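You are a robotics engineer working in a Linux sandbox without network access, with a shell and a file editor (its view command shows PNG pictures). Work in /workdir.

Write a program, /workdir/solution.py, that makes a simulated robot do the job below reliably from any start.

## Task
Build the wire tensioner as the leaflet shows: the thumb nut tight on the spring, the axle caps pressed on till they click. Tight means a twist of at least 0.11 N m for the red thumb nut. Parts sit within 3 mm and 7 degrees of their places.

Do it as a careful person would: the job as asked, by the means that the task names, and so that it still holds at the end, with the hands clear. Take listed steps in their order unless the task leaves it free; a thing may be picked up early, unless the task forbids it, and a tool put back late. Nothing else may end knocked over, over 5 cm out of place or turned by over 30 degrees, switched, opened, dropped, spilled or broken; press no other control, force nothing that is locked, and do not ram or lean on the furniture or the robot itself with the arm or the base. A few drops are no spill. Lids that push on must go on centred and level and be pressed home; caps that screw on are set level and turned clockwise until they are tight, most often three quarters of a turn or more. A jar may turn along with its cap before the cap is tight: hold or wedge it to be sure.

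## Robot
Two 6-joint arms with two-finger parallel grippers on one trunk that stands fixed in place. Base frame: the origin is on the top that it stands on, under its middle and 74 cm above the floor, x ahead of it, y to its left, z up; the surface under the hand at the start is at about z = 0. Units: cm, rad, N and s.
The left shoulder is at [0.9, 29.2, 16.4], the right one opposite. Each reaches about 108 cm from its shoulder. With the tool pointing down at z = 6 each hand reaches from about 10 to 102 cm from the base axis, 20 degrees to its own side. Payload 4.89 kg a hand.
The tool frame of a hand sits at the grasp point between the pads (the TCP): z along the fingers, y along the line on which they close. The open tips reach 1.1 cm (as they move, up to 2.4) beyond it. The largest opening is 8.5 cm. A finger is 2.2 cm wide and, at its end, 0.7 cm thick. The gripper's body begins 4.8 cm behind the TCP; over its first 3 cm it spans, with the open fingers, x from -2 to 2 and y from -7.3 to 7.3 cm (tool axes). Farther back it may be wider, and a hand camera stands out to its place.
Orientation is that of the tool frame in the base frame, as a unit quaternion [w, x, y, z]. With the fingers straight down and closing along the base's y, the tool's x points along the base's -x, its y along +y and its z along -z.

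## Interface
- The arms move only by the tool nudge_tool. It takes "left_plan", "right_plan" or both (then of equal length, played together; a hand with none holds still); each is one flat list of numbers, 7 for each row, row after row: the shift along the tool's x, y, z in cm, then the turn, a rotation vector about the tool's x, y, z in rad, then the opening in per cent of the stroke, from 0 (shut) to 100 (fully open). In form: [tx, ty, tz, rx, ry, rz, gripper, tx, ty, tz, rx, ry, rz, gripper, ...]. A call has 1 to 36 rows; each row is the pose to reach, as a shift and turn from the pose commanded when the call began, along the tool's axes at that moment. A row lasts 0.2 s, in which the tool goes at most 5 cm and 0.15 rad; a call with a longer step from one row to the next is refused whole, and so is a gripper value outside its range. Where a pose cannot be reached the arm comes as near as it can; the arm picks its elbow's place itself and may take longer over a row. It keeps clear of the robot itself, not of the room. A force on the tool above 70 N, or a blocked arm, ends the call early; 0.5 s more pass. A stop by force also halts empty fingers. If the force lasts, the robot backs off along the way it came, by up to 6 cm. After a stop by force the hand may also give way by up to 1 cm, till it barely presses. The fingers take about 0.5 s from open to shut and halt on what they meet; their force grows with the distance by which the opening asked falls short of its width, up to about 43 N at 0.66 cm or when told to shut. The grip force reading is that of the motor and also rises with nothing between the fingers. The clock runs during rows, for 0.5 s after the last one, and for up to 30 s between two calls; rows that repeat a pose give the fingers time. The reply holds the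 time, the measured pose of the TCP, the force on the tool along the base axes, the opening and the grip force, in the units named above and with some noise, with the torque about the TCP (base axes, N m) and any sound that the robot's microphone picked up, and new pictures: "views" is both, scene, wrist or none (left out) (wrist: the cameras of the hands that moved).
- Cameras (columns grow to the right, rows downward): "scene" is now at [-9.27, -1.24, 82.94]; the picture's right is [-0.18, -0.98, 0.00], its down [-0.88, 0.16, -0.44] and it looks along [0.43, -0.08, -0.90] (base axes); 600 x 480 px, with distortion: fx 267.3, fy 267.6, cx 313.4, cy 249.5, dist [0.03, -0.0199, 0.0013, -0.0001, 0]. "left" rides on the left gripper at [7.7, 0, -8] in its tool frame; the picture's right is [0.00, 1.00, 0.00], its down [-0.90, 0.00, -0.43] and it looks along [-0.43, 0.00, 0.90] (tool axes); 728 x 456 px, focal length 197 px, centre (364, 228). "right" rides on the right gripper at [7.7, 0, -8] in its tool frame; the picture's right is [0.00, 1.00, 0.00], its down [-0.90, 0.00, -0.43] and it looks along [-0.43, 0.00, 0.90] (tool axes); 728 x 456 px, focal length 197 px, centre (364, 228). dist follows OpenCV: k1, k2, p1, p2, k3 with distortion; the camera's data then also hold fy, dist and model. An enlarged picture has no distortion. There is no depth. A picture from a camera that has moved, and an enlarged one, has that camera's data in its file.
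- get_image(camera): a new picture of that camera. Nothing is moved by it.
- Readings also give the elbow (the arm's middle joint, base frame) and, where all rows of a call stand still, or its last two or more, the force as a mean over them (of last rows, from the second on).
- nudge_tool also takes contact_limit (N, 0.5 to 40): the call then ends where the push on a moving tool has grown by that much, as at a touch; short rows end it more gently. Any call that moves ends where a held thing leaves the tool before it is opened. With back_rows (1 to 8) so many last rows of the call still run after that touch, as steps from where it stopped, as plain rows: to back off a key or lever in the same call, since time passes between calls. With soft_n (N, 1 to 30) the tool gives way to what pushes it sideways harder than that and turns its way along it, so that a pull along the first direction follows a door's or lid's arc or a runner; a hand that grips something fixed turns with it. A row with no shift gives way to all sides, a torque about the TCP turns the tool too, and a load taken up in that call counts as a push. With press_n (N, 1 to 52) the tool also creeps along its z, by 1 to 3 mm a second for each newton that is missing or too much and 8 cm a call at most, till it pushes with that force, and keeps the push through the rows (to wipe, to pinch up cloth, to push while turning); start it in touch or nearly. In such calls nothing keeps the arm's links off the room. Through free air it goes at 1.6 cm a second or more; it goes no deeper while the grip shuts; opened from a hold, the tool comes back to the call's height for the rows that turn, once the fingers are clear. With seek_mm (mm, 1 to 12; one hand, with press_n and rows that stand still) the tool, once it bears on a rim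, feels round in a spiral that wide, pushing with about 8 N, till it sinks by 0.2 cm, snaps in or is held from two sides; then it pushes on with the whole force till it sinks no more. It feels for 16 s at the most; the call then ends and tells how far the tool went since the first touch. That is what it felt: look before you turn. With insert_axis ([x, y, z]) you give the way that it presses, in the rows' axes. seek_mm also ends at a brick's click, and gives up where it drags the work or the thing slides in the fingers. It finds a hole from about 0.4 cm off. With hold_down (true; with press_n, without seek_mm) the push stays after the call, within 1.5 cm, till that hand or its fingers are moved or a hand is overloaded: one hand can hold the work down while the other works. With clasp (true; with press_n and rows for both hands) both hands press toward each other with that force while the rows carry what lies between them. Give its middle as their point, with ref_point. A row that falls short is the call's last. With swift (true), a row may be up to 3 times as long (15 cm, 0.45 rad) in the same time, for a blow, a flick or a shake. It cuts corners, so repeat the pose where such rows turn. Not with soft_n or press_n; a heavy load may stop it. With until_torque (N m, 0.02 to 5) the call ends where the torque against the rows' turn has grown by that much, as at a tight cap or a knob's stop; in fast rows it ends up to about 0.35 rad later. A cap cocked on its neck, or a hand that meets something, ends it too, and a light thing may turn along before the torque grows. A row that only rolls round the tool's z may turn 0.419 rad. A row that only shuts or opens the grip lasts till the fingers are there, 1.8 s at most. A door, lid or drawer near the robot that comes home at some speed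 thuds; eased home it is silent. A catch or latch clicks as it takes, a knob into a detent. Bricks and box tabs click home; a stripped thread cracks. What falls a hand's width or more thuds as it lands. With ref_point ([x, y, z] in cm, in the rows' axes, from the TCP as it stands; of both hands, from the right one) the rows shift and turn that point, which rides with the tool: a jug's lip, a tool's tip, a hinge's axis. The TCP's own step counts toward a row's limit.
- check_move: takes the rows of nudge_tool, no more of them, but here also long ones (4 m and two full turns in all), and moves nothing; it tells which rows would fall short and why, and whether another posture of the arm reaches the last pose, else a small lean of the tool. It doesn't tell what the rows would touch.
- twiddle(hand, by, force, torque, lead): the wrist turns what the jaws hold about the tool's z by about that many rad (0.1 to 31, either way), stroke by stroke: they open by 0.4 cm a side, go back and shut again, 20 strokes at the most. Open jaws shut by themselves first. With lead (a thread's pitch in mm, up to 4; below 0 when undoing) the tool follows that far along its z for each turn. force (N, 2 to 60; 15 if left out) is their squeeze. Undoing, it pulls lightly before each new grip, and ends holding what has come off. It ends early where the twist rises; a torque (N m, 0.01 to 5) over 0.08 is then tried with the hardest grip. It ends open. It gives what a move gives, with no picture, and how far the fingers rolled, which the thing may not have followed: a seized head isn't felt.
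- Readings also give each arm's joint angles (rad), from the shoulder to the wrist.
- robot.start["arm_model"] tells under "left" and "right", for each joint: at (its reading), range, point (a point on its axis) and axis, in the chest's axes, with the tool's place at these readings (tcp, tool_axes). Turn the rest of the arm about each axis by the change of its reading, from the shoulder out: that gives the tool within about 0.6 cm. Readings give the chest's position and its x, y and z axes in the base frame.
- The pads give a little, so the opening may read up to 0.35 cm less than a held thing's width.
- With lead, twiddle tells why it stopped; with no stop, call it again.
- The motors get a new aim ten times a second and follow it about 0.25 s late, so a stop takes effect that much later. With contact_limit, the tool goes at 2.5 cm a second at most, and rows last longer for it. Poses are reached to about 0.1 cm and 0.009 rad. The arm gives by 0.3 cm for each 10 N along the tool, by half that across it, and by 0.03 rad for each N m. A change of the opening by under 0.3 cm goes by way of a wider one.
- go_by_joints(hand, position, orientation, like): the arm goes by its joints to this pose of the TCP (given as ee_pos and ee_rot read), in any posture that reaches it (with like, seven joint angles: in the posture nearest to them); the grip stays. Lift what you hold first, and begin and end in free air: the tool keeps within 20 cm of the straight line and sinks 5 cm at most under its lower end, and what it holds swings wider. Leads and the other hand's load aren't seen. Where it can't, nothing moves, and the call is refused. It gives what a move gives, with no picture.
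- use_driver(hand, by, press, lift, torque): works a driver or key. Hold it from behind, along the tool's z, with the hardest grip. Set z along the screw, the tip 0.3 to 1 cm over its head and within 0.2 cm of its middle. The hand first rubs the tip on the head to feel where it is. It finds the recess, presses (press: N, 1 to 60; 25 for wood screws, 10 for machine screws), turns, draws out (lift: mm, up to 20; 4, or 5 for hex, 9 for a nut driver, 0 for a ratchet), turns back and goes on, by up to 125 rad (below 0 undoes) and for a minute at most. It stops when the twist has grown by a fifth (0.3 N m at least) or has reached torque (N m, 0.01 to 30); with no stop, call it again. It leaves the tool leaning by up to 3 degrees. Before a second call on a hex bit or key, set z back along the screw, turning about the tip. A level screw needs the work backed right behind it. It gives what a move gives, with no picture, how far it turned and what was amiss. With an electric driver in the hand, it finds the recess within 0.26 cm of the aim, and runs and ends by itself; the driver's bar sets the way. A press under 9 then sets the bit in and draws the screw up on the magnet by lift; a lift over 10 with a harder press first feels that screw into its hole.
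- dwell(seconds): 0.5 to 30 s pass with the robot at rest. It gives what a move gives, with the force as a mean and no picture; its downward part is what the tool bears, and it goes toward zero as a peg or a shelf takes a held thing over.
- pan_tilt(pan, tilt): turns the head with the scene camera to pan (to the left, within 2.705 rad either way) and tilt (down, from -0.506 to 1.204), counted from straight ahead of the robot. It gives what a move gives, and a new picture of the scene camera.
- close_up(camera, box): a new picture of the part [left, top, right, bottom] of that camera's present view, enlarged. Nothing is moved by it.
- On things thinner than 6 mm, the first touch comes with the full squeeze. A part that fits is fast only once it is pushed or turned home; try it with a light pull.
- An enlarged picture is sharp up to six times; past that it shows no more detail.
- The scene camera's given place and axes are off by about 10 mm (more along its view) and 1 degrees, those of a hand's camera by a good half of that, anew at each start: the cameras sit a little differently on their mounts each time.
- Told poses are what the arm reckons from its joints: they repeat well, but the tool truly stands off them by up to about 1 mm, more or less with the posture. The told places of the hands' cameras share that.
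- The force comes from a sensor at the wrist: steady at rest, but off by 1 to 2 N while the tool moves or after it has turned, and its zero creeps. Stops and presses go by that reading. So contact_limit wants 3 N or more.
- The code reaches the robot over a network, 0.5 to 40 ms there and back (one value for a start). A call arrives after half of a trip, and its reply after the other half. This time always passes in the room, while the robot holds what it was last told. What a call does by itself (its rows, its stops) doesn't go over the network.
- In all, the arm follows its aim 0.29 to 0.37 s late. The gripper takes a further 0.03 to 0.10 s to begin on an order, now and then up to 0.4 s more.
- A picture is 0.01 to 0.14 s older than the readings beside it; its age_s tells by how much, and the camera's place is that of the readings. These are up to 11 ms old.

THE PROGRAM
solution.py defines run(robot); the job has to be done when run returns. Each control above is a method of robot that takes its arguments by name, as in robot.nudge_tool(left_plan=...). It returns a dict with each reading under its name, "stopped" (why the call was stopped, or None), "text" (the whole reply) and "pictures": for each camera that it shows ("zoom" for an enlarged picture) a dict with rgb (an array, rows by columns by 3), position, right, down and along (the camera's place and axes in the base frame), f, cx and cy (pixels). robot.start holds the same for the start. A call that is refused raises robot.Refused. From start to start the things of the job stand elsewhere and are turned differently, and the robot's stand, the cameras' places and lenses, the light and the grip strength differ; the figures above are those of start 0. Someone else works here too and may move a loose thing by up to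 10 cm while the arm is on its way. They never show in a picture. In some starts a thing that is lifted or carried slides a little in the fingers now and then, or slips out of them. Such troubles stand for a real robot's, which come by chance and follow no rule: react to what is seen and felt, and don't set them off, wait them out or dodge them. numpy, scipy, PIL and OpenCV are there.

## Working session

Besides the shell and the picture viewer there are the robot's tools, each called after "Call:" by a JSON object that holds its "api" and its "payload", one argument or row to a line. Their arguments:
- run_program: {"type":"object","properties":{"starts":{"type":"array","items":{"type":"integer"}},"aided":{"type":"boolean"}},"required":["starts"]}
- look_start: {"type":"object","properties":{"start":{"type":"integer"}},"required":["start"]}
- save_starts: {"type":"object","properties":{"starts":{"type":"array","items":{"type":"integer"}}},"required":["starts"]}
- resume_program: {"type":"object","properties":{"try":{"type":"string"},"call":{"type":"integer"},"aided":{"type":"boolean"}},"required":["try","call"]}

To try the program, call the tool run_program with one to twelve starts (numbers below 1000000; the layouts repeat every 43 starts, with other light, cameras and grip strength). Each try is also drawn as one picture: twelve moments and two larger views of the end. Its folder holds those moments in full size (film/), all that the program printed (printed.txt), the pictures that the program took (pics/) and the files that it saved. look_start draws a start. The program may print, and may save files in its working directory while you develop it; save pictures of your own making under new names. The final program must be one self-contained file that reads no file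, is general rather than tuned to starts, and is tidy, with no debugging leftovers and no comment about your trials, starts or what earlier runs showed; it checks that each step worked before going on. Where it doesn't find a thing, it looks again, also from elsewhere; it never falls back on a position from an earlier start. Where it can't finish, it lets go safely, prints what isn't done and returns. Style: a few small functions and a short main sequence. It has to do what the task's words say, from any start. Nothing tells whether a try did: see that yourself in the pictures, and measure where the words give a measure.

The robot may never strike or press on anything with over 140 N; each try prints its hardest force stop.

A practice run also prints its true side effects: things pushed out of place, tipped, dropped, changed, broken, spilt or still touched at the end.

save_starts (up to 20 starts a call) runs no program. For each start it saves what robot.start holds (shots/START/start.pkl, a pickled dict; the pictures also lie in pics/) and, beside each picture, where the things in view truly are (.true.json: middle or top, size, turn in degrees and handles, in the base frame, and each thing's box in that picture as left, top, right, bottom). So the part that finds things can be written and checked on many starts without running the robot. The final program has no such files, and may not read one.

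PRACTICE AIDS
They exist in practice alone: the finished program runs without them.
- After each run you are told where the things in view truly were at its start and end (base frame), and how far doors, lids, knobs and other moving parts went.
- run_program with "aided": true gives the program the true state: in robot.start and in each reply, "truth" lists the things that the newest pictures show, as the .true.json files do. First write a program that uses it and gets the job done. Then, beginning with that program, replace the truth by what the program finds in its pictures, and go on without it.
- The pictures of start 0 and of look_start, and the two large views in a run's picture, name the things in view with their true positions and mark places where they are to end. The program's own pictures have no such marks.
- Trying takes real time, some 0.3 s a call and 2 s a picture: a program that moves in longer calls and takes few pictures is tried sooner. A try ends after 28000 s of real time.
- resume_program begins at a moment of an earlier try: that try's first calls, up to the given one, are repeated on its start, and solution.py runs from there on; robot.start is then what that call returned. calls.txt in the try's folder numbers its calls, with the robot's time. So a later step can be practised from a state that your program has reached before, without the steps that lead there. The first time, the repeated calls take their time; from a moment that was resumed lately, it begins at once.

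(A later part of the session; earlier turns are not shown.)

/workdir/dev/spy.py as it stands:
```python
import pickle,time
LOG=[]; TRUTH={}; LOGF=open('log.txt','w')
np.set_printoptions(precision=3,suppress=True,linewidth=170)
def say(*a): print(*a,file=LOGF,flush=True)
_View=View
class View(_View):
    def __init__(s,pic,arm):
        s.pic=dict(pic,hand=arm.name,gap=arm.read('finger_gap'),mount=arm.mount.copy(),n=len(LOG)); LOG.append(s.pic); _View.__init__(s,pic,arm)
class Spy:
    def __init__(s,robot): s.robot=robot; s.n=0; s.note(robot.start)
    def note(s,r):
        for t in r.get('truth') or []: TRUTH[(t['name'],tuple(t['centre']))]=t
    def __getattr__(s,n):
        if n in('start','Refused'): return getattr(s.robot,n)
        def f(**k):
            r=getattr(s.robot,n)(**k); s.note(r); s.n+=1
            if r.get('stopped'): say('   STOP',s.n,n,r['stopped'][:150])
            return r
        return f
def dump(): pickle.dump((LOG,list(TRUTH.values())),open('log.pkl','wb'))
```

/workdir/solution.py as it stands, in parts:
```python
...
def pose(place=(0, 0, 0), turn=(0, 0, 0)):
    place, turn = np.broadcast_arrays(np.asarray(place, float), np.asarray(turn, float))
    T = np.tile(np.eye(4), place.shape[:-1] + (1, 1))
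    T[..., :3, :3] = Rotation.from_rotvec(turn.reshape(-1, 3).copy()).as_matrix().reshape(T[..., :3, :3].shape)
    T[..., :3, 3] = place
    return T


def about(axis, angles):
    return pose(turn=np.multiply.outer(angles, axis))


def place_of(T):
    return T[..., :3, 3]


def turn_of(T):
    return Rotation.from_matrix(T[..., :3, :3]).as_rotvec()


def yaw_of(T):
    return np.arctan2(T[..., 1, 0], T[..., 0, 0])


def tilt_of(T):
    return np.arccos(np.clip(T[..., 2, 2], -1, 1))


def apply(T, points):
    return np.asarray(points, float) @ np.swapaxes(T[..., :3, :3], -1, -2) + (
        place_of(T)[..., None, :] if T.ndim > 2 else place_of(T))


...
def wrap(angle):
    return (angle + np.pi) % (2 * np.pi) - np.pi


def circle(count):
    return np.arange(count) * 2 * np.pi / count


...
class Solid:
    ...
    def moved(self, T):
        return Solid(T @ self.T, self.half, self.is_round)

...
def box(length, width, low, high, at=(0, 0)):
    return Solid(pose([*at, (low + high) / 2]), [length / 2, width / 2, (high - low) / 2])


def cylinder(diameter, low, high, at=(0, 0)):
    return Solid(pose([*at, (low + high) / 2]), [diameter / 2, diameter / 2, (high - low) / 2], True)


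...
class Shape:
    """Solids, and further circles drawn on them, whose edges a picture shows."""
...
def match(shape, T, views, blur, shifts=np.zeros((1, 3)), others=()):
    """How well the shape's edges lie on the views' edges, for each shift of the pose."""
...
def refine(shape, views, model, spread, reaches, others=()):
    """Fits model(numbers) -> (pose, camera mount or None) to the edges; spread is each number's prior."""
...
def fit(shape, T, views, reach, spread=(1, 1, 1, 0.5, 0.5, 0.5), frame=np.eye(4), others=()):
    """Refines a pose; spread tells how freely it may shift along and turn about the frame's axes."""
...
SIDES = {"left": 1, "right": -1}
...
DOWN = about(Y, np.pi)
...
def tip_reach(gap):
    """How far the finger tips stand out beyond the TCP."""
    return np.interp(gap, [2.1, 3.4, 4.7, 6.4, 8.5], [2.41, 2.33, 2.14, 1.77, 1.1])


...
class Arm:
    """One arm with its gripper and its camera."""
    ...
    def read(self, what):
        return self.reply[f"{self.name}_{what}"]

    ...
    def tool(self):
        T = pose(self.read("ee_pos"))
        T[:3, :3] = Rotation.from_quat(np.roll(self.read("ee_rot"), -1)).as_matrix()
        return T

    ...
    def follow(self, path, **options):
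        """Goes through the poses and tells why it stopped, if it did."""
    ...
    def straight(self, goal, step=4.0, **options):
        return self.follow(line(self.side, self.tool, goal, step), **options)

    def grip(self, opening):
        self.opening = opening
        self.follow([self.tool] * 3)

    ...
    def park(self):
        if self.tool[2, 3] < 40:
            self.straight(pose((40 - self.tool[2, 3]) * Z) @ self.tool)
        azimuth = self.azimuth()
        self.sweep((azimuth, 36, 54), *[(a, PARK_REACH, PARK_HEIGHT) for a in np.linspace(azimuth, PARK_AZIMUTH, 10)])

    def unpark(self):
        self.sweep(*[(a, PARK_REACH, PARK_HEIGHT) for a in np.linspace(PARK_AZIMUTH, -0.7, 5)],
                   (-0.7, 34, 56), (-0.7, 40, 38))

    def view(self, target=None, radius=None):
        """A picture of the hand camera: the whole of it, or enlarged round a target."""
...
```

View /workdir/dev/a.png

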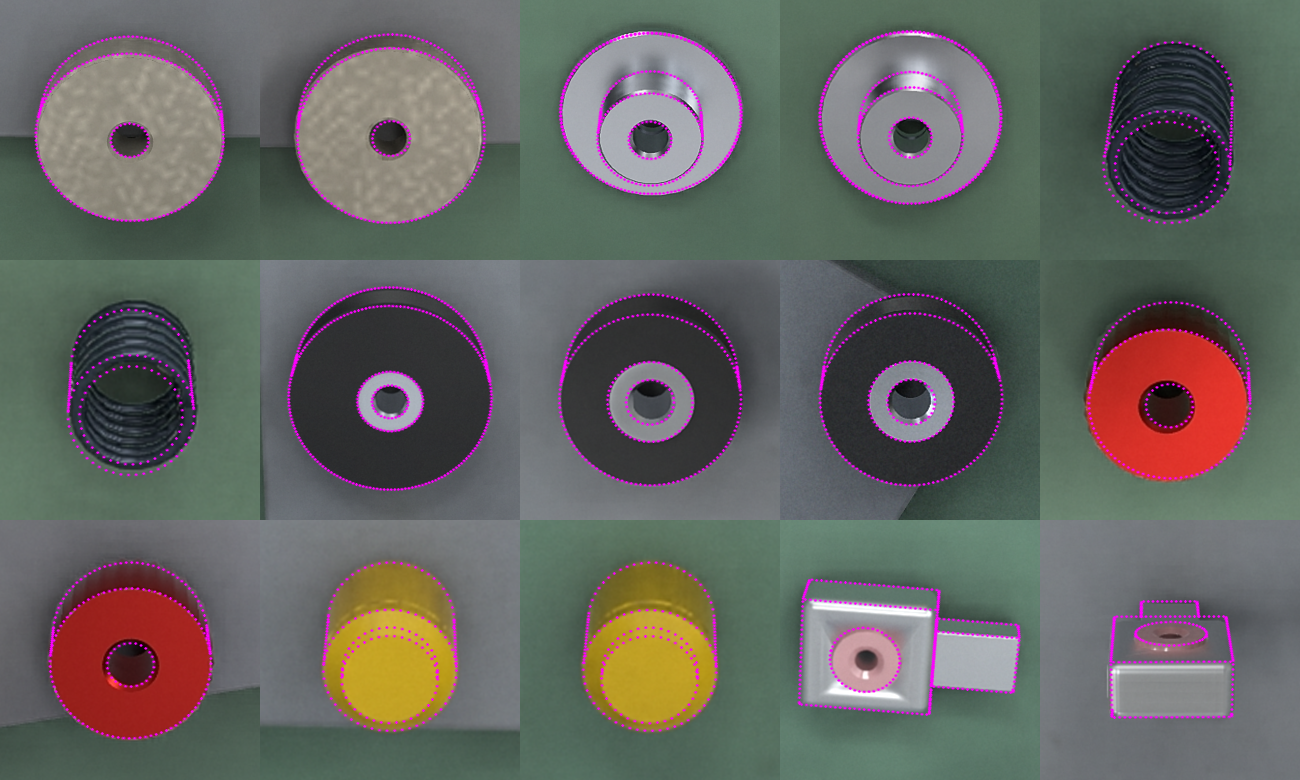

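```bash
cd /workdir; cat dev/lst.py; python3 dev/lst.py 0 20 | cut -c1-260 | head -120
```

```text
import json,glob,pickle,sys
for s in range(int(sys.argv[1]),int(sys.argv[2])):
    seen={}
    for c in('scene','left','right'):
        for t in json.load(open(f'shots/{s}/pics/000_{c}.true.json'))['things']:
            seen[(t['name'],tuple(t['centre']))]=t
    st=pickle.load(open(f'shots/{s}/start.pkl','rb'))
    print('---',s,st['left_ee_pos'],st['right_ee_pos'],st.get('head pan, tilt'),st['chest position'],st['pictures']['scene']['position'])
    for k,t in sorted(seen.items()):
        if 'tin' in t['name'][-3:]: continue
        print('   %-18s'%t['name'],t['centre'],t['size'],t['yaw'],t['tilt'],t['foot_top_z'],{k:v for k,v in t.items() if k not in('name','centre','size','yaw','tilt','foot_top_z','box')} or '')
--- 0 [55.53, 7.85, 34.09] [52.7, -39.41, 26.04] [-0.183, 1.119] [0.0, 0.0, 16.4] [-9.27 -1.24 82.94]
   brake spring       [38.2, 2.9, 0.9] [1.4, 1.4, 1.8] 117.0 0 [0.0, 1.8] 
   felt pad           [14.8, 30.5, 0.9] [3.4, 3.4, 0.9] 4.0 15 [0.0, 1.8] 
   felt pad           [25.3, 31.4, 1.3] [3.4, 3.4, 0.9] -178.0 0 [0.8, 1.7] 
   large wire pulley  [16.5, -27.9, 1.2] [4.4, 4.4, 1.2] 49.0 16 [-0.3, 2.6] 
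   pressure disc      [48.1, 27.7, 0.6] [3.6, 3.6, 1.2] -47.0 0 [0.0, 1.2] 
   pulley board       [25.9, -20.9, 1.1] [20.0, 17.0, 2.1] -91.0 0 [0.0, 2.1] 
   red thumb nut      [16.9, 4.6, 0.7] [2.4, 2.4, 1.3] 128.0 0 [0.0, 1.3] 
   small wire pulley  [21.8, -16.5, 1.4] [3.0, 3.0, 1.2] 126.0 0 [0.8, 2.0] 
   tensioner leaflet  [53.1, -2.6, 13.3] [42.0, 19.3, 26.5] -97.0 0 [0.0, 26.5] 
   tensioner plate    [27.0, -1.0, 4.1] [16.0, 10.0, 8.2] -90.0 0 [0.0, 8.2] 
   wire guide         [27.7, -21.6, 2.6] [1.0, 2.0, 3.6] 92.0 0 [0.8, 4.4] 
--- 1 [55.87, 5.3, 28.82] [41.73, -37.46, 32.14] [-0.23, 1.253] [0.0, 0.0, 16.39] [-10.49  -1.29  82.1 ]
   axle cap           [28.6, -30.4, 0.8] [1.4, 1.4, 1.6] 92.0 0 [0.0, 1.6] 
   brake spring       [19.3, 12.2, 1.7] [1.4, 1.4, 1.8] 35.0 0 [0.8, 2.6] 
   felt pad           [-4.1, 16.6, 0.5] [3.4, 3.4, 0.9] 20.0 0 [0.0, 0.9] 
   felt pad           [20.6, 27.1, 1.3] [3.4, 3.4, 0.9] 140.0 0 [0.8, 1.7] 
   large wire pulley  [24.7, -40.4, 0.6] [4.4, 4.4, 1.2] -180.0 0 [0.0, 1.2] 
   pressure disc      [25.8, 12.8, 1.4] [3.6, 3.6, 1.2] 143.0 0 [0.8, 2.0] 
   pulley board       [16.8, -23.6, 1.1] [20.0, 17.0, 2.1] -89.0 0 [0.0, 2.1] 
   red thumb nut      [-0.6, -8.3, 0.7] [2.4, 2.4, 1.3] -137.0 0 [0.0, 1.3] 
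   small wire pulley  [10.8, -25.1, 1.4] [3.0, 3.0, 1.2] 161.0 0 [0.8, 2.0] 
   tensioner leaflet  [43.5, 1.2, 13.3] [42.0, 19.3, 26.5] -97.0 0 [0.0, 26.5] 
   wire guide         [20.9, -18.1, 2.6] [1.0, 2.0, 3.6] 81.0 0 [0.8, 4.4] 
--- 2 [62.26, 22.4, 28.77] [52.42, -32.91, 31.29] None [0.0, -0.0, 16.39] [-1.800e+00  5.000e-02  9.714e+01]
   axle cap           [12.1, -4.2, 0.8] [1.4, 1.4, 1.6] -123.0 0 [0.0, 1.6] 
   axle cap           [14.0, -9.2, 0.8] [1.4, 1.4, 1.6] 53.0 0 [0.0, 1.6] 
   brake spring       [11.5, 19.5, 0.9] [1.4, 1.4, 1.8] 93.0 0 [0.0, 1.8] 
   felt pad           [26.7, 27.3, 1.3] [3.4, 3.4, 0.9] 99.0 0 [0.8, 1.7] 
   felt pad           [38.2, 28.3, 0.5] [3.4, 3.4, 0.9] 59.0 0 [0.0, 0.9] 
   large wire pulley  [22.2, -16.7, 1.4] [4.4, 4.4, 1.2] -3.0 0 [0.8, 2.0] 
   pressure disc      [26.1, 15.7, 1.4] [3.6, 3.6, 1.2] -32.0 0 [0.8, 2.0] 
   pulley board       [26.8, -24.6, 1.1] [20.0, 17.0, 2.1] -75.0 0 [0.0, 2.1] 
   red thumb nut      [7.7, 7.5, 0.7] [2.4, 2.4, 1.3] -20.0 0 [0.0, 1.3] 
   small wire pulley  [37.2, -27.7, 1.1] [3.0, 3.0, 1.2] 135.0 23 [-0.2, 2.5] 
   tensioner leaflet  [53.8, 0.3, 13.3] [42.0, 19.3, 26.5] -93.0 0 [0.0, 26.5] 
   wire guide         [31.2, -29.7, 2.6] [1.0, 2.0, 3.6] 158.0 0 [0.8, 4.4] 
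--- 3 [58.72, 12.21, 30.54] [67.34, -42.7, 27.56] [0.049, 1.148] [-0.0, 0.01, 16.39] [-9.42  0.32 82.74]
   axle cap           [36.0, -19.0, 1.6] [1.4, 1.4, 1.6] -169.0 0 [0.8, 2.4] 
   axle cap           [37.3, -5.3, 0.8] [1.4, 1.4, 1.6] 168.0 0 [0.0, 1.6] 
   brake board        [27.0, 20.5, 0.8] [20.0, 17.0, 1.6] -90.0 0 [0.0, 1.6] 
   brake spring       [31.7, 35.3, 0.9] [1.4, 1.4, 1.8] -99.0 0 [0.0, 1.8] 
   felt pad           [12.8, 30.7, 0.5] [3.4, 3.4, 0.9] -158.0 0 [0.0, 0.9] 
   felt pad           [24.0, 12.2, 1.3] [3.4, 3.4, 0.9] -123.0 0 [0.8, 1.7] 
   large wire pulley  [16.3, 1.9, 0.6] [4.4, 4.4, 1.2] 156.0 0 [0.0, 1.2] 
   pressure disc      [18.1, -5.5, 0.6] [3.6, 3.6, 1.2] 4.0 0 [0.0, 1.2] 
   red thumb nut      [36.2, 18.7, 1.2] [2.4, 2.4, 1.3] 106.0 30 [-0.2, 2.5] 
   small wire pulley  [35.4, -15.1, 1.4] [3.0, 3.0, 1.2] -98.0 0 [0.8, 2.0] 
   tensioner leaflet  [53.0, 0.4, 13.3] [42.0, 19.3, 26.5] -95.0 0 [0.0, 26.5] 
   wire guide         [40.2, -31.6, 1.8] [1.0, 2.0, 3.6] 29.0 0 [0.0, 3.6] 
--- 4 [47.47, -1.13, 24.35] [15.43, -66.93, 34.23] [-0.194, 1.25] [-0.01, -0.0, 16.39] [-10.43  -1.1   82.11]
   axle cap           [24.8, -42.5, 0.8] [1.4, 1.4, 1.6] 101.0 0 [0.0, 1.6] 
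   axle cap           [32.0, -41.6, 0.8] [1.4, 1.4, 1.6] -125.0 0 [0.0, 1.6] 
   brake board        [23.6, 17.3, 0.8] [20.0, 17.0, 1.6] -84.0 0 [0.0, 1.6] 
   brake spring       [24.3, 7.5, 1.7] [1.4, 1.4, 1.8] 151.0 0 [0.8, 2.6] 
   felt pad           [-0.2, 21.7, 0.5] [3.4, 3.4, 0.9] -173.0 0 [0.0, 0.9] 
   felt pad           [11.3, -1.4, 0.5] [3.4, 3.4, 0.9] 175.0 0 [0.0, 0.9] 
   large wire pulley  [30.8, -16.9, 1.2] [4.4, 4.4, 1.2] -85.0 17 [-0.3, 2.7] 
   pressure disc      [9.5, 6.0, 0.6] [3.6, 3.6, 1.2] 119.0 0 [0.0, 1.2] 
   pulley board       [22.0, -27.5, 1.1] [20.0, 17.0, 2.1] -90.0 0 [0.0, 2.1] 
   red thumb nut      [31.0, 16.4, 1.5] [2.4, 2.4, 1.3] -32.0 0 [0.8, 2.1] 
   small wire pulley  [7.1, -11.9, 0.6] [3.0, 3.0, 1.2] 32.0 0 [0.0, 1.2] 
   tensioner leaflet  [47.6, -3.0, 13.3] [42.0, 19.3, 26.5] -83.0 0 [0.0, 26.5] 
   tensioner plate    [22.0, -6.0, 4.1] [16.0, 10.0, 8.2] -90.0 0 [0.0, 8.2] 
   wire guide         [18.1, -31.6, 2.6] [1.0, 2.0, 3.6] -108.0 0 [0.8, 4.4] 
--- 5 [55.22, 9.89, 29.55] [46.64, -41.08, 30.54] None [0.0, -0.01, 16.4] [ -6.33   1.88 102.91]
   axle cap           [32.6, -30.6, 1.6] [1.4, 1.4, 1.6] 168.0 0 [0.8, 2.4] 
   axle cap           [34.9, -5.9, 0.8] [1.4, 1.4, 1.6] 134.0 0 [0.0, 1.6] 
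   brake board        [27.0, 20.5, 0.8] [20.0, 17.0, 1.6] -90.0 0 [0.0, 1.6] 
   felt pad           [12.1, 2.0, 0.5] [3.4, 3.4, 0.9] -73.0 0 [0.0, 0.9] 
   felt pad           [41.0, 27.1, 0.5] [3.4, 3.4, 0.9] -117.0 0 [0.0, 0.9] 
   large wire pulley  [21.3, -18.7, 1.4] [4.4, 4.4, 1.2] 106.0 0 [0.8, 2.0] 
   pressure disc      [34.3, 11.0, 1.4] [3.6, 3.6, 1.2] 50.0 0 [0.8, 2.0] 
   pulley board       [27.4, -23.3, 1.1] [20.0, 17.0, 2.1] -88.0 0 [0.0, 2.1] 
   red thumb nut      [40.4, 37.3, 0.7] [2.4, 2.4, 1.3] 113.0 0 [0.0, 1.3] 
   small wire pulley  [10.3, -23.0, 0.6] [3.0, 3.0, 1.2] -85.0 0 [0.0, 1.2] 
   tensioner leaflet  [50.7, 0.1, 13.3] [42.0, 19.3, 26.5] -88.0 0 [0.0, 26.5] 
   tensioner plate    [27.0, -1.0, 4.1] [16.0, 10.0, 8.2] -90.0 0 [0.0, 8.2] 
   wire guide         [29.3, -32.4, 2.6] [1.0, 2.0, 3.6] 49.0 0 [0.8, 4.4] 
--- 6 [53.53, 16.78, 26.75] [67.83, -29.25, 25.89] [0.127, 1.11] [0.01, 0.02, 16.41] [-9.15  0.89 82.99]
   axle cap           [10.6, 0.9, 0.8] [1.4, 1.4, 1.6] -90.0 0 [0.0, 1.6] 
   axle cap           [43.7, -29.4, 0.8] [1.4, 1.4, 1.6] -108.0 0 [0.0, 1.6] 
   brake board        [27.0, 30.5, 0.8] [20.0, 17.0, 1.6] -90.0 0 [0.0, 1.6] 
   brake spring       [16.6, 31.4, 0.9] [1.4, 1.4, 1.8] 149.0 0 [0.0, 1.8] 
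   felt pad           [18.1, 21.5, 1.1] [3.4, 3.4, 0.9] -167.0 25 [-0.1, 2.4] 
   felt pad           [29.1, 34.4, 1.3] [3.4, 3.4, 0.9] -9.0 0 [0.8, 1.7] 
   large wire pulley  [34.3, -21.3, 1.4] [4.4, 4.4, 1.2] -152.0 0 [0.8, 2.0] 
   pressure disc      [15.4, 13.0, 0.6] [3.6, 3.6, 1.2] -121.0 0 [0.0, 1.2] 
   red thumb nut      [46.5, 34.0, 0.7] [2.4, 2.4, 1.3] -163.0 0 [0.0, 1.3] 
   small wire pulley  [36.7, 12.6, 0.6] [3.0, 3.0, 1.2] -75.0 0 [0.0, 1.2] 
   tensioner leaflet  [51.0, 8.3, 13.3] [42.0, 19.3, 26.5] -89.0 0 [0.0, 26.5] 
   tensioner plate    [27.0, 9.0, 4.1] [16.0, 10.0, 8.2] -90.0 0 [0.0, 8.2] 
   wire guide         [24.1, -23.7, 2.6] [1.0, 2.0, 3.6] -123.0 0 [0.8, 4.4] 
--- 7 [47.52, 0.44, 27.98] [41.76, -50.02, 29.98] None [-0.01, -0.01, 16.39] [ -3.37  -5.6  108.5 ]
   axle cap           [23.4, -11.5, 0.7] [1.4, 1.4, 1.6] 2.0 90 [-0.3, 1.7] 
   axle cap           [48.1, -27.8, 0.8] [1.4, 1.4, 1.6] 8.0 0 [0.0, 1.6] 
   brake board        [27.0, 20.5, 0.8] [20.0, 17.0, 1.6] -90.0 0 [0.0, 1.6] 
   brake spring       [15.3, 16.6, 0.9] [1.4, 1.4, 1.8] -25.0 0 [0.0, 1.8] 
   felt pad           [14.6, 29.9, 0.5] [3.4, 3.4, 0.9] 73.0 0 [0.0, 0.9] 
   felt pad           [38.5, 29.0, 0.5] [3.4, 3.4, 0.9] 4.0 0 [0.0, 0.9] 
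   large wire pulley  [29.2, -38.6, 0.6] [4.4, 4.4, 1.2] 124.0 0 [0.0, 1.2] 
   pressure disc      [10.9, -8.8, 0.6] [3.6, 3.6, 1.2] -128.0 0 [0.0, 1.2] 
   pulley board       [27.0, -22.5, 1.1] [20.0, 17.0, 2.1] -90.0 0 [0.0, 2.1] 
   red thumb nut      [32.0, 29.3, 1.5] [2.4, 2.4, 1.3] -57.0 0 [0.8, 2.1] 
   small wire pulley  [34.3, -13.6, 1.4] [3.0, 3.0, 1.2] 109.0 0 [0.8, 2.0] 
   tensioner leaflet  [51.9, 1.1, 13.3] [42.0, 19.3, 26.5] -83.0 0 [0.0, 26.5] 
   tensioner plate    [27.0, -1.0, 4.1] [16.0, 10.0, 8.2] -90.0 0 [0.0, 8.2] 
   wire guide         [10.7, -17.5, 1.8] [1.0, 2.0, 3.6] -68.0 0 [0.0, 3.6] 
--- 8 [59.51, 34.81, 30.4] [58.0, -22.69, 31.03] None [-0.01, -0.01, 16.4] [  0.88  -3.34 102.52]
   axle cap           [17.7, -5.7, 0.8] [1.4, 1.4, 1.6] -45.0 0 [0.0, 1.6] 
   axle cap           [29.2, -35.9, 0.8] [1.4, 1.4, 1.6] 106.0 0 [0.0, 1.6] 
   brake spring       [28.7, 33.3, 0.9] [1.4, 1.4, 1.8] -26.0 0 [0.0, 1.8] 
   felt pad           [12.8, 19.1, 0.5] [3.4, 3.4, 0.9] -12.0 0 [0.0, 0.9] 
   felt pad           [34.8, 35.3, 0.5] [3.4, 3.4, 0.9] 2.0 0 [0.0, 0.9] 
   large wire pulley  [35.8, -14.2, 1.3] [4.4, 4.4, 1.2] -45.0 21 [-0.3, 3.0] 
   pressure disc      [27.3, 21.4, 1.4] [3.6, 3.6, 1.2] 36.0 0 [0.8, 2.0] 
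   pulley board       [27.0, -22.5, 1.1] [20.0, 17.0, 2.1] -90.0 0 [0.0, 2.1] 
   red thumb nut      [18.8, 11.3, 1.5] [2.4, 2.4, 1.3] 36.0 0 [0.8, 2.1] 
   small wire pulley  [20.1, -32.2, 1.4] [3.0, 3.0, 1.2] 106.0 0 [0.8, 2.0] 
   tensioner leaflet  [53.5, -0.3, 13.3] [42.0, 19.3, 26.5] -97.0 0 [0.0, 26.5] 
```

```bash
cd /workdir; cat > src/c_parts.py <<'E'

# ---------------------------------------------------------------- the things of the job

PLATE_TOP, SEAT_TOP, STUD_TOP, COLLAR_TOP, AXLE_TOP, SOCKET_TOP = 1.4, 2.0, 8.2, 2.2, 4.7, 2.9
STUD, MIDDLE_AXLE, CORNER_AXLE, SOCKET = (-3.0, 1.4), (2.2, -1.8), (5.6, 2.2), (-6.6, -2.42)
AXLES = (MIDDLE_AXLE, CORNER_AXLE)
PLATE = Shape([box(16, 10, 0, PLATE_TOP), box(1.44, 1.85, PLATE_TOP, SOCKET_TOP, SOCKET),
               cylinder(3.6, PLATE_TOP, SEAT_TOP, STUD), cylinder(0.52, SEAT_TOP, 6.1, STUD),
               cylinder(0.6, 6.1, STUD_TOP - 0.07, STUD),
               *[cylinder(1.17, PLATE_TOP, COLLAR_TOP, axle) for axle in AXLES],
               *[cylinder(0.59, COLLAR_TOP, AXLE_TOP - 0.07, axle) for axle in AXLES]],
              marks=[box(0.83, 1.25, PLATE_TOP, SOCKET_TOP, SOCKET)], spacing=0.2)


class Kind:
    """A kind of part. Its frame is at its middle, with z upward as it is to sit."""

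    def __init__(self, name, shape, width, height, grip_width=None, bare=0.2, reversible=True):
        self.name, self.shape, self.width, self.height = name, shape, width, height
        self.grip_width, self.bare, self.reversible = grip_width or width, bare, reversible


def round_kind(name, width, height, rings, **options):
    rings = [(diameter, side * height / 2) for diameter in rings for side in (-1, 1)]
    return Kind(name, Shape([cylinder(width, -height / 2, height / 2)], rings), width, height, **options)


FELT = round_kind("felt pad", 3.4, 0.88, [0.7])
SPRING = round_kind("spring", 1.35, 1.75, [1.05])
NUT = round_kind("thumb nut", 2.35, 1.25, [0.76])
LARGE_PULLEY = round_kind("large pulley", 4.4, 1.2, [1.41, 0.79])
SMALL_PULLEY = round_kind("small pulley", 3.0, 1.2, [1.41, 0.79])
DISC = Kind("pressure disc", Shape([cylinder(3.58, -0.6, -0.42), cylinder(2.0, -0.42, 0.58)], [(0.8, 0.58), (0.8, -0.6)]),
            3.6, 1.2, grip_width=2.0, bare=0.4, reversible=False)
CAP = Kind("axle cap", Shape([cylinder(1.4, -0.8, 0.56), cylinder(1.0, 0.56, 0.78)], [(0.7, -0.8)]),
           1.4, 1.6, reversible=False)
GUIDE = Kind("wire guide", Shape([box(0.96, 1.95, -0.4, 1.8), box(0.6, 1.0, -1.8, -0.4),
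                                  cylinder(1.15, -0.55, 0.55).moved(pose(0.72 * Z, np.pi / 2 * Y))]),
             2.0, 3.6, bare=2.0, reversible=False)
E
cat > dev/p1.py <<'E'
KN={'felt pad':FELT,'brake spring':SPRING,'red thumb nut':NUT,'large wire pulley':LARGE_PULLEY,'small wire pulley':SMALL_PULLEY,'pressure disc':DISC,'axle cap':CAP,'wire guide':GUIDE}
def rd(a): return 'z %.2f F %s T %s gap %.2f gf %.0f'%(a.tool[2,3],np.array(a.read('force')),np.array(a.read('ft_torque')),a.read('finger_gap'),a.read('grip_force'))
def snd(a): return [l for l in a.reply['text'].split('\n') if any(w in l.lower() for w in('sound','click','heard','twid','seek','felt','sank','stop'))]
def run(robot):
    try: run1(robot)
    finally: dump()
def run1(robot):
    spy=Spy(robot)
    arms=[Arm(spy,n) for n in SIDES]
    for a in arms: a.park()
    spy.get_image(camera='scene')
    a=arms[1]
    a.unpark()
    a.straight(pose([27,-a.side*10,32])@DOWN); a.view().pic['tag']='over'
    things=list(TRUTH.values())
    pl=[t for t in things if t['name']=='tensioner plate'][0]['centre']; T0=pose([*pl[:2],0],-np.pi/2*Z); pl=np.array([*pl[:2],1.5])
    P=[]
    for yaw,pitch,roll,dx in((0,0,0,2),(-1.6,0,0,2),(-3,0,0,2),(0,.45,0,-2),(1.5,0,0,2),(0,-.3,0,3)):
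        T=pose(pl)@about(Z,a.side*yaw)@DOWN@about(Y,pitch)@pose([-dx,0,-12.5])
        a.straight(T); P.append(a.view(pl,8.5))
    def model(n): return pose([n[0],n[1],0])@T0@about(Z,n[2]), pose(n[3:6],n[6:9])
    PL,a.mount=refine(PLATE,P,model,[1,1,.1,1,1,1,.02,.02,.02],[1.5,1.2,1,.8,.6,.4,.3,.2,.1,.1,.05,.05])
    say('plate',place_of(PL),yaw_of(PL),match(PLATE,PL,P,.03))
    a.straight(pose(pl+14*Z)@DOWN)
    def up(z=14):
        T=a.tool; T[2,3]=z; a.straight(T)
    jobs=[('wire guide',SOCKET,SOCKET_TOP,1.5),('felt pad',STUD,STUD_TOP,2.0),('felt pad',STUD,STUD_TOP,2.9),('pressure disc',STUD,STUD_TOP,3.8),('brake spring',STUD,STUD_TOP,5.0),('red thumb nut',STUD,STUD_TOP,7.8),
      ('large wire pulley',MIDDLE_AXLE,AXLE_TOP,2.2),('small wire pulley',CORNER_AXLE,AXLE_TOP,2.2),('axle cap',MIDDLE_AXLE,AXLE_TOP,3.4),('axle cap',CORNER_AXLE,AXLE_TOP,3.4)]
    for name,at,top,low in jobs:
        t=[t for t in things if t['name']==name][0]; things.remove(t); k=KN[name]; c=np.array(t['centre'])
        say('=====',spy.n,name,t)
        vs=[]
        for yaw in(1.2,-.3):
            a.straight(pose([*c[:2],14])@about(Z,yaw)@DOWN); up(c[2]+7); vs.append(a.view(c,3.2))
            up()
        C=[pose(c,np.radians(t['yaw'])*Z)] if t['tilt']<3 else [pose(c,np.radians(t['tilt'])*np.array([np.cos(b),np.sin(b),0])) for b in circle(16)]
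        T=max(C,key=lambda T:match(k.shape,T,vs,.08)[0]); T=fit(k.shape,T,vs,.3,(1,1,1,.1,.1,.1) if t['tilt']>3 else (1,1,0,0,0,.1))
        say('fit',place_of(T),tilt_of(T),match(k.shape,T,vs,.03))
        # grasp frame: tool z along the part axis
        if k is GUIDE: cand=[T@about(Z,b)@DOWN for b in(0,np.pi)]
        else: cand=[T@about(Z,b)@DOWN for b in circle(24)]
        if t['tilt']>3: cand=sorted(cand,key=lambda G:abs(G[2,1]))[:2]
        G=min(cand,key=lambda G:abs(wrap(yaw_of(G@DOWN)-.5)))
        G=G@pose([0,0,k.height/2-k.bare-tip_reach(k.grip_width)-(.3 if t['tilt']>3 else 0)])
        a.opening=k.grip_width+1.6
        U=G@pose(-4*Z); U2=U.copy(); U2[2,3]=14; a.straight(U2); a.straight(U); a.straight(G,1.)
        say('at grasp',rd(a)); a.view(c,3.2).pic['tag']='pre '+name
        a.grip(0); say('gripped',rd(a)); H=inv(a.tool)@T
        a.view(c,3.2).pic['tag']='grip '+name
        a.straight(U); up(); say('lifted',rd(a))
        goal=PL@pose([*at,top+k.height/2+.6])
        if k is GUIDE: cand=[goal@about(Z,b)@inv(H) for b in(0,np.pi)]
        else: cand=[goal@about(Z,b)@inv(H) for b in circle(24)]
        want=0 if at==STUD else np.arctan2(*(PL[:2,:2]@(np.array(at)-STUD))[::-1])
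        G=min(cand,key=lambda G:abs(wrap(2*(yaw_of(G@DOWN)-want)))+.1*abs(wrap(yaw_of(G@DOWN)-.5))); spin=inv(goal)@G@H
        U=G.copy(); U[2,3]=max(14,G[2,3]); a.straight(U); a.straight(G)
        v=a.view(place_of(a.tool@H),3.2); v.pic['tag']='hover '+name
        T2=fit(k.shape,a.tool@H,[v],.3,(.3,.1,.05,0,.1,0),v.tool); H2=inv(v.tool)@T2
        say('inhand',place_of(H),place_of(H2),turn_of(H2@inv(H)),match(k.shape,T2,[v],.03)); H=H2
        G=goal@spin@inv(H); a.straight(G); a.reply=spy.dwell(seconds=.5); say('hover',rd(a),'err',place_of(a.tool-G))
        E=pose((low-.3-top-.6)*Z)@G
        s=a.straight(E,.2,contact_limit=6); say('down',s,rd(a),'bottom %.2f'%((a.tool@H)[2,3]-k.height/2),'xy',place_of(a.tool-G)[:2],snd(a))
        a.view(place_of(a.tool@H),3.2).pic['tag']='down '+name
        if (a.tool@H)[2,3]-k.height/2>top-.25 and k is not NUT:
            s=a.follow([a.tool]*2,press_n=8,seek_mm=4,insert_axis=(inv(a.tool)[:3,:3]@-Z).tolist()); say('seek',s,rd(a),'bottom %.2f'%((a.tool@H)[2,3]-k.height/2),'xy',place_of(a.tool-G)[:2],a.reply['text'])
            E=pose((low-.3-(a.tool@H)[2,3]+k.height/2)*Z)@a.tool
            s=a.straight(E,.2,contact_limit=6); say('down2',s,rd(a),'bottom %.2f'%((a.tool@H)[2,3]-k.height/2),snd(a))
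        if k is CAP:
            for f in(10,20,30,40):
                s=a.follow([a.tool]*6,press_n=f); say('press',f,s,rd(a),'bottom %.2f'%((a.tool@H)[2,3]-k.height/2),snd(a))
        a.grip(k.grip_width+1.2); say('open',rd(a),snd(a))
        a.view(place_of(a.tool@H),3.2).pic['tag']='open '+name
        if k is NUT:
            up(); a.straight(PL@pose([*STUD,14])@about(Z,np.pi/2)@DOWN); up(8.4+2.4); a.view(apply(PL,[*STUD,8.5]),3.2).pic['tag']='nut0'
            for i in range(7):
                a.reply=spy.twiddle(hand=a.name,by=25,force=15,torque=.16,lead=1.0); say('twiddle',rd(a),a.reply['text'][:700])
                a.view(apply(PL,[*STUD,7.5]),3.2).pic['tag']='nut'
                if 'tight' in a.reply['text'] or 'twist' in a.reply['text']: break
        up(); a.view(apply(PL,[*at,low]),4).pic['tag']='after '+name
    a.straight(pose(pl+[0,0,14])@DOWN); a.view(pl,8.5).pic['tag']='end'
E
cat src/*.py dev/spy.py dev/p1.py > solution.py
```

```text
(no output)
```

Call:
{"api": "run_program", "payload": {
  "starts": [3],
  "aided": true
}}

```text
start 3: the program ran to its end; ended at 592 s after 327 calls; force stops 0; side effects: none; picture: runs/008_start3/film.png
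truly, at the start (base frame, cm): felt pad middle [12.8, 30.7, 0.5], turned -158.0 degrees; felt pad middle [24.0, 12.2, 1.3], turned -123.0 degrees; pressure disc middle [18.1, -5.5, 0.6], turned 4.0 degrees; brake spring middle [31.7, 35.3, 0.9], turned -99.0 degrees; large wire pulley middle [16.3, 1.9, 0.6], turned 156.0 degrees; small wire pulley middle [35.4, -15.1, 1.4], turned -98.0 degrees; wire guide middle [40.2, -31.6, 1.8], turned 29.0 degrees; red thumb nut middle [36.2, 18.7, 1.2], turned 106.0 degrees; axle cap middle [36.0, -19.0, 1.6], turned -169.0 degrees; axle cap middle [37.3, -5.3, 0.8], turned 168.0 degrees; grease tin middle [66.0, -51.0, 3.0], turned -78.0 degrees; tensioner leaflet middle [53.0, 0.4, 13.3], turned -95.0 degrees; flux tin middle [59.0, -59.0, 1.8], turned -78.0 degrees; brake board middle [27.0, 20.5, 0.8], turned -90.0 degrees
truly, at the end (base frame, cm): felt pad middle [12.8, 30.7, 0.5], turned -158.0 degrees; felt pad middle [28.4, 2.0, 2.6], turned -149.0 degrees; pressure disc middle [28.4, 2.0, 3.7], turned -33.0 degrees; brake spring middle [28.4, 2.0, 5.2], turned -136.0 degrees; large wire pulley middle [14.6, 6.9, 0.6], turned 152.0 degrees; small wire pulley middle [29.2, -6.6, 3.0], turned -31.0 degrees; wire guide middle [24.6, 5.6, 3.4], turned 90.0 degrees; red thumb nut middle [28.4, 2.0, 7.6], turned 107.0 degrees; axle cap middle [37.1, -18.4, 0.7], turned 89.0 degrees; axle cap middle [29.2, -6.6, 4.4], turned -133.0 degrees; tensioner plate middle [27.0, -1.0, 4.1], turned -90.0 degrees; tensioner leaflet middle [53.1, 0.4, 13.3], turned -95.0 degrees; brake board middle [27.0, 20.5, 0.8], turned -90.0 degrees; pulley board middle [27.5, -24.0, 1.1], turned -91.0 degrees
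```

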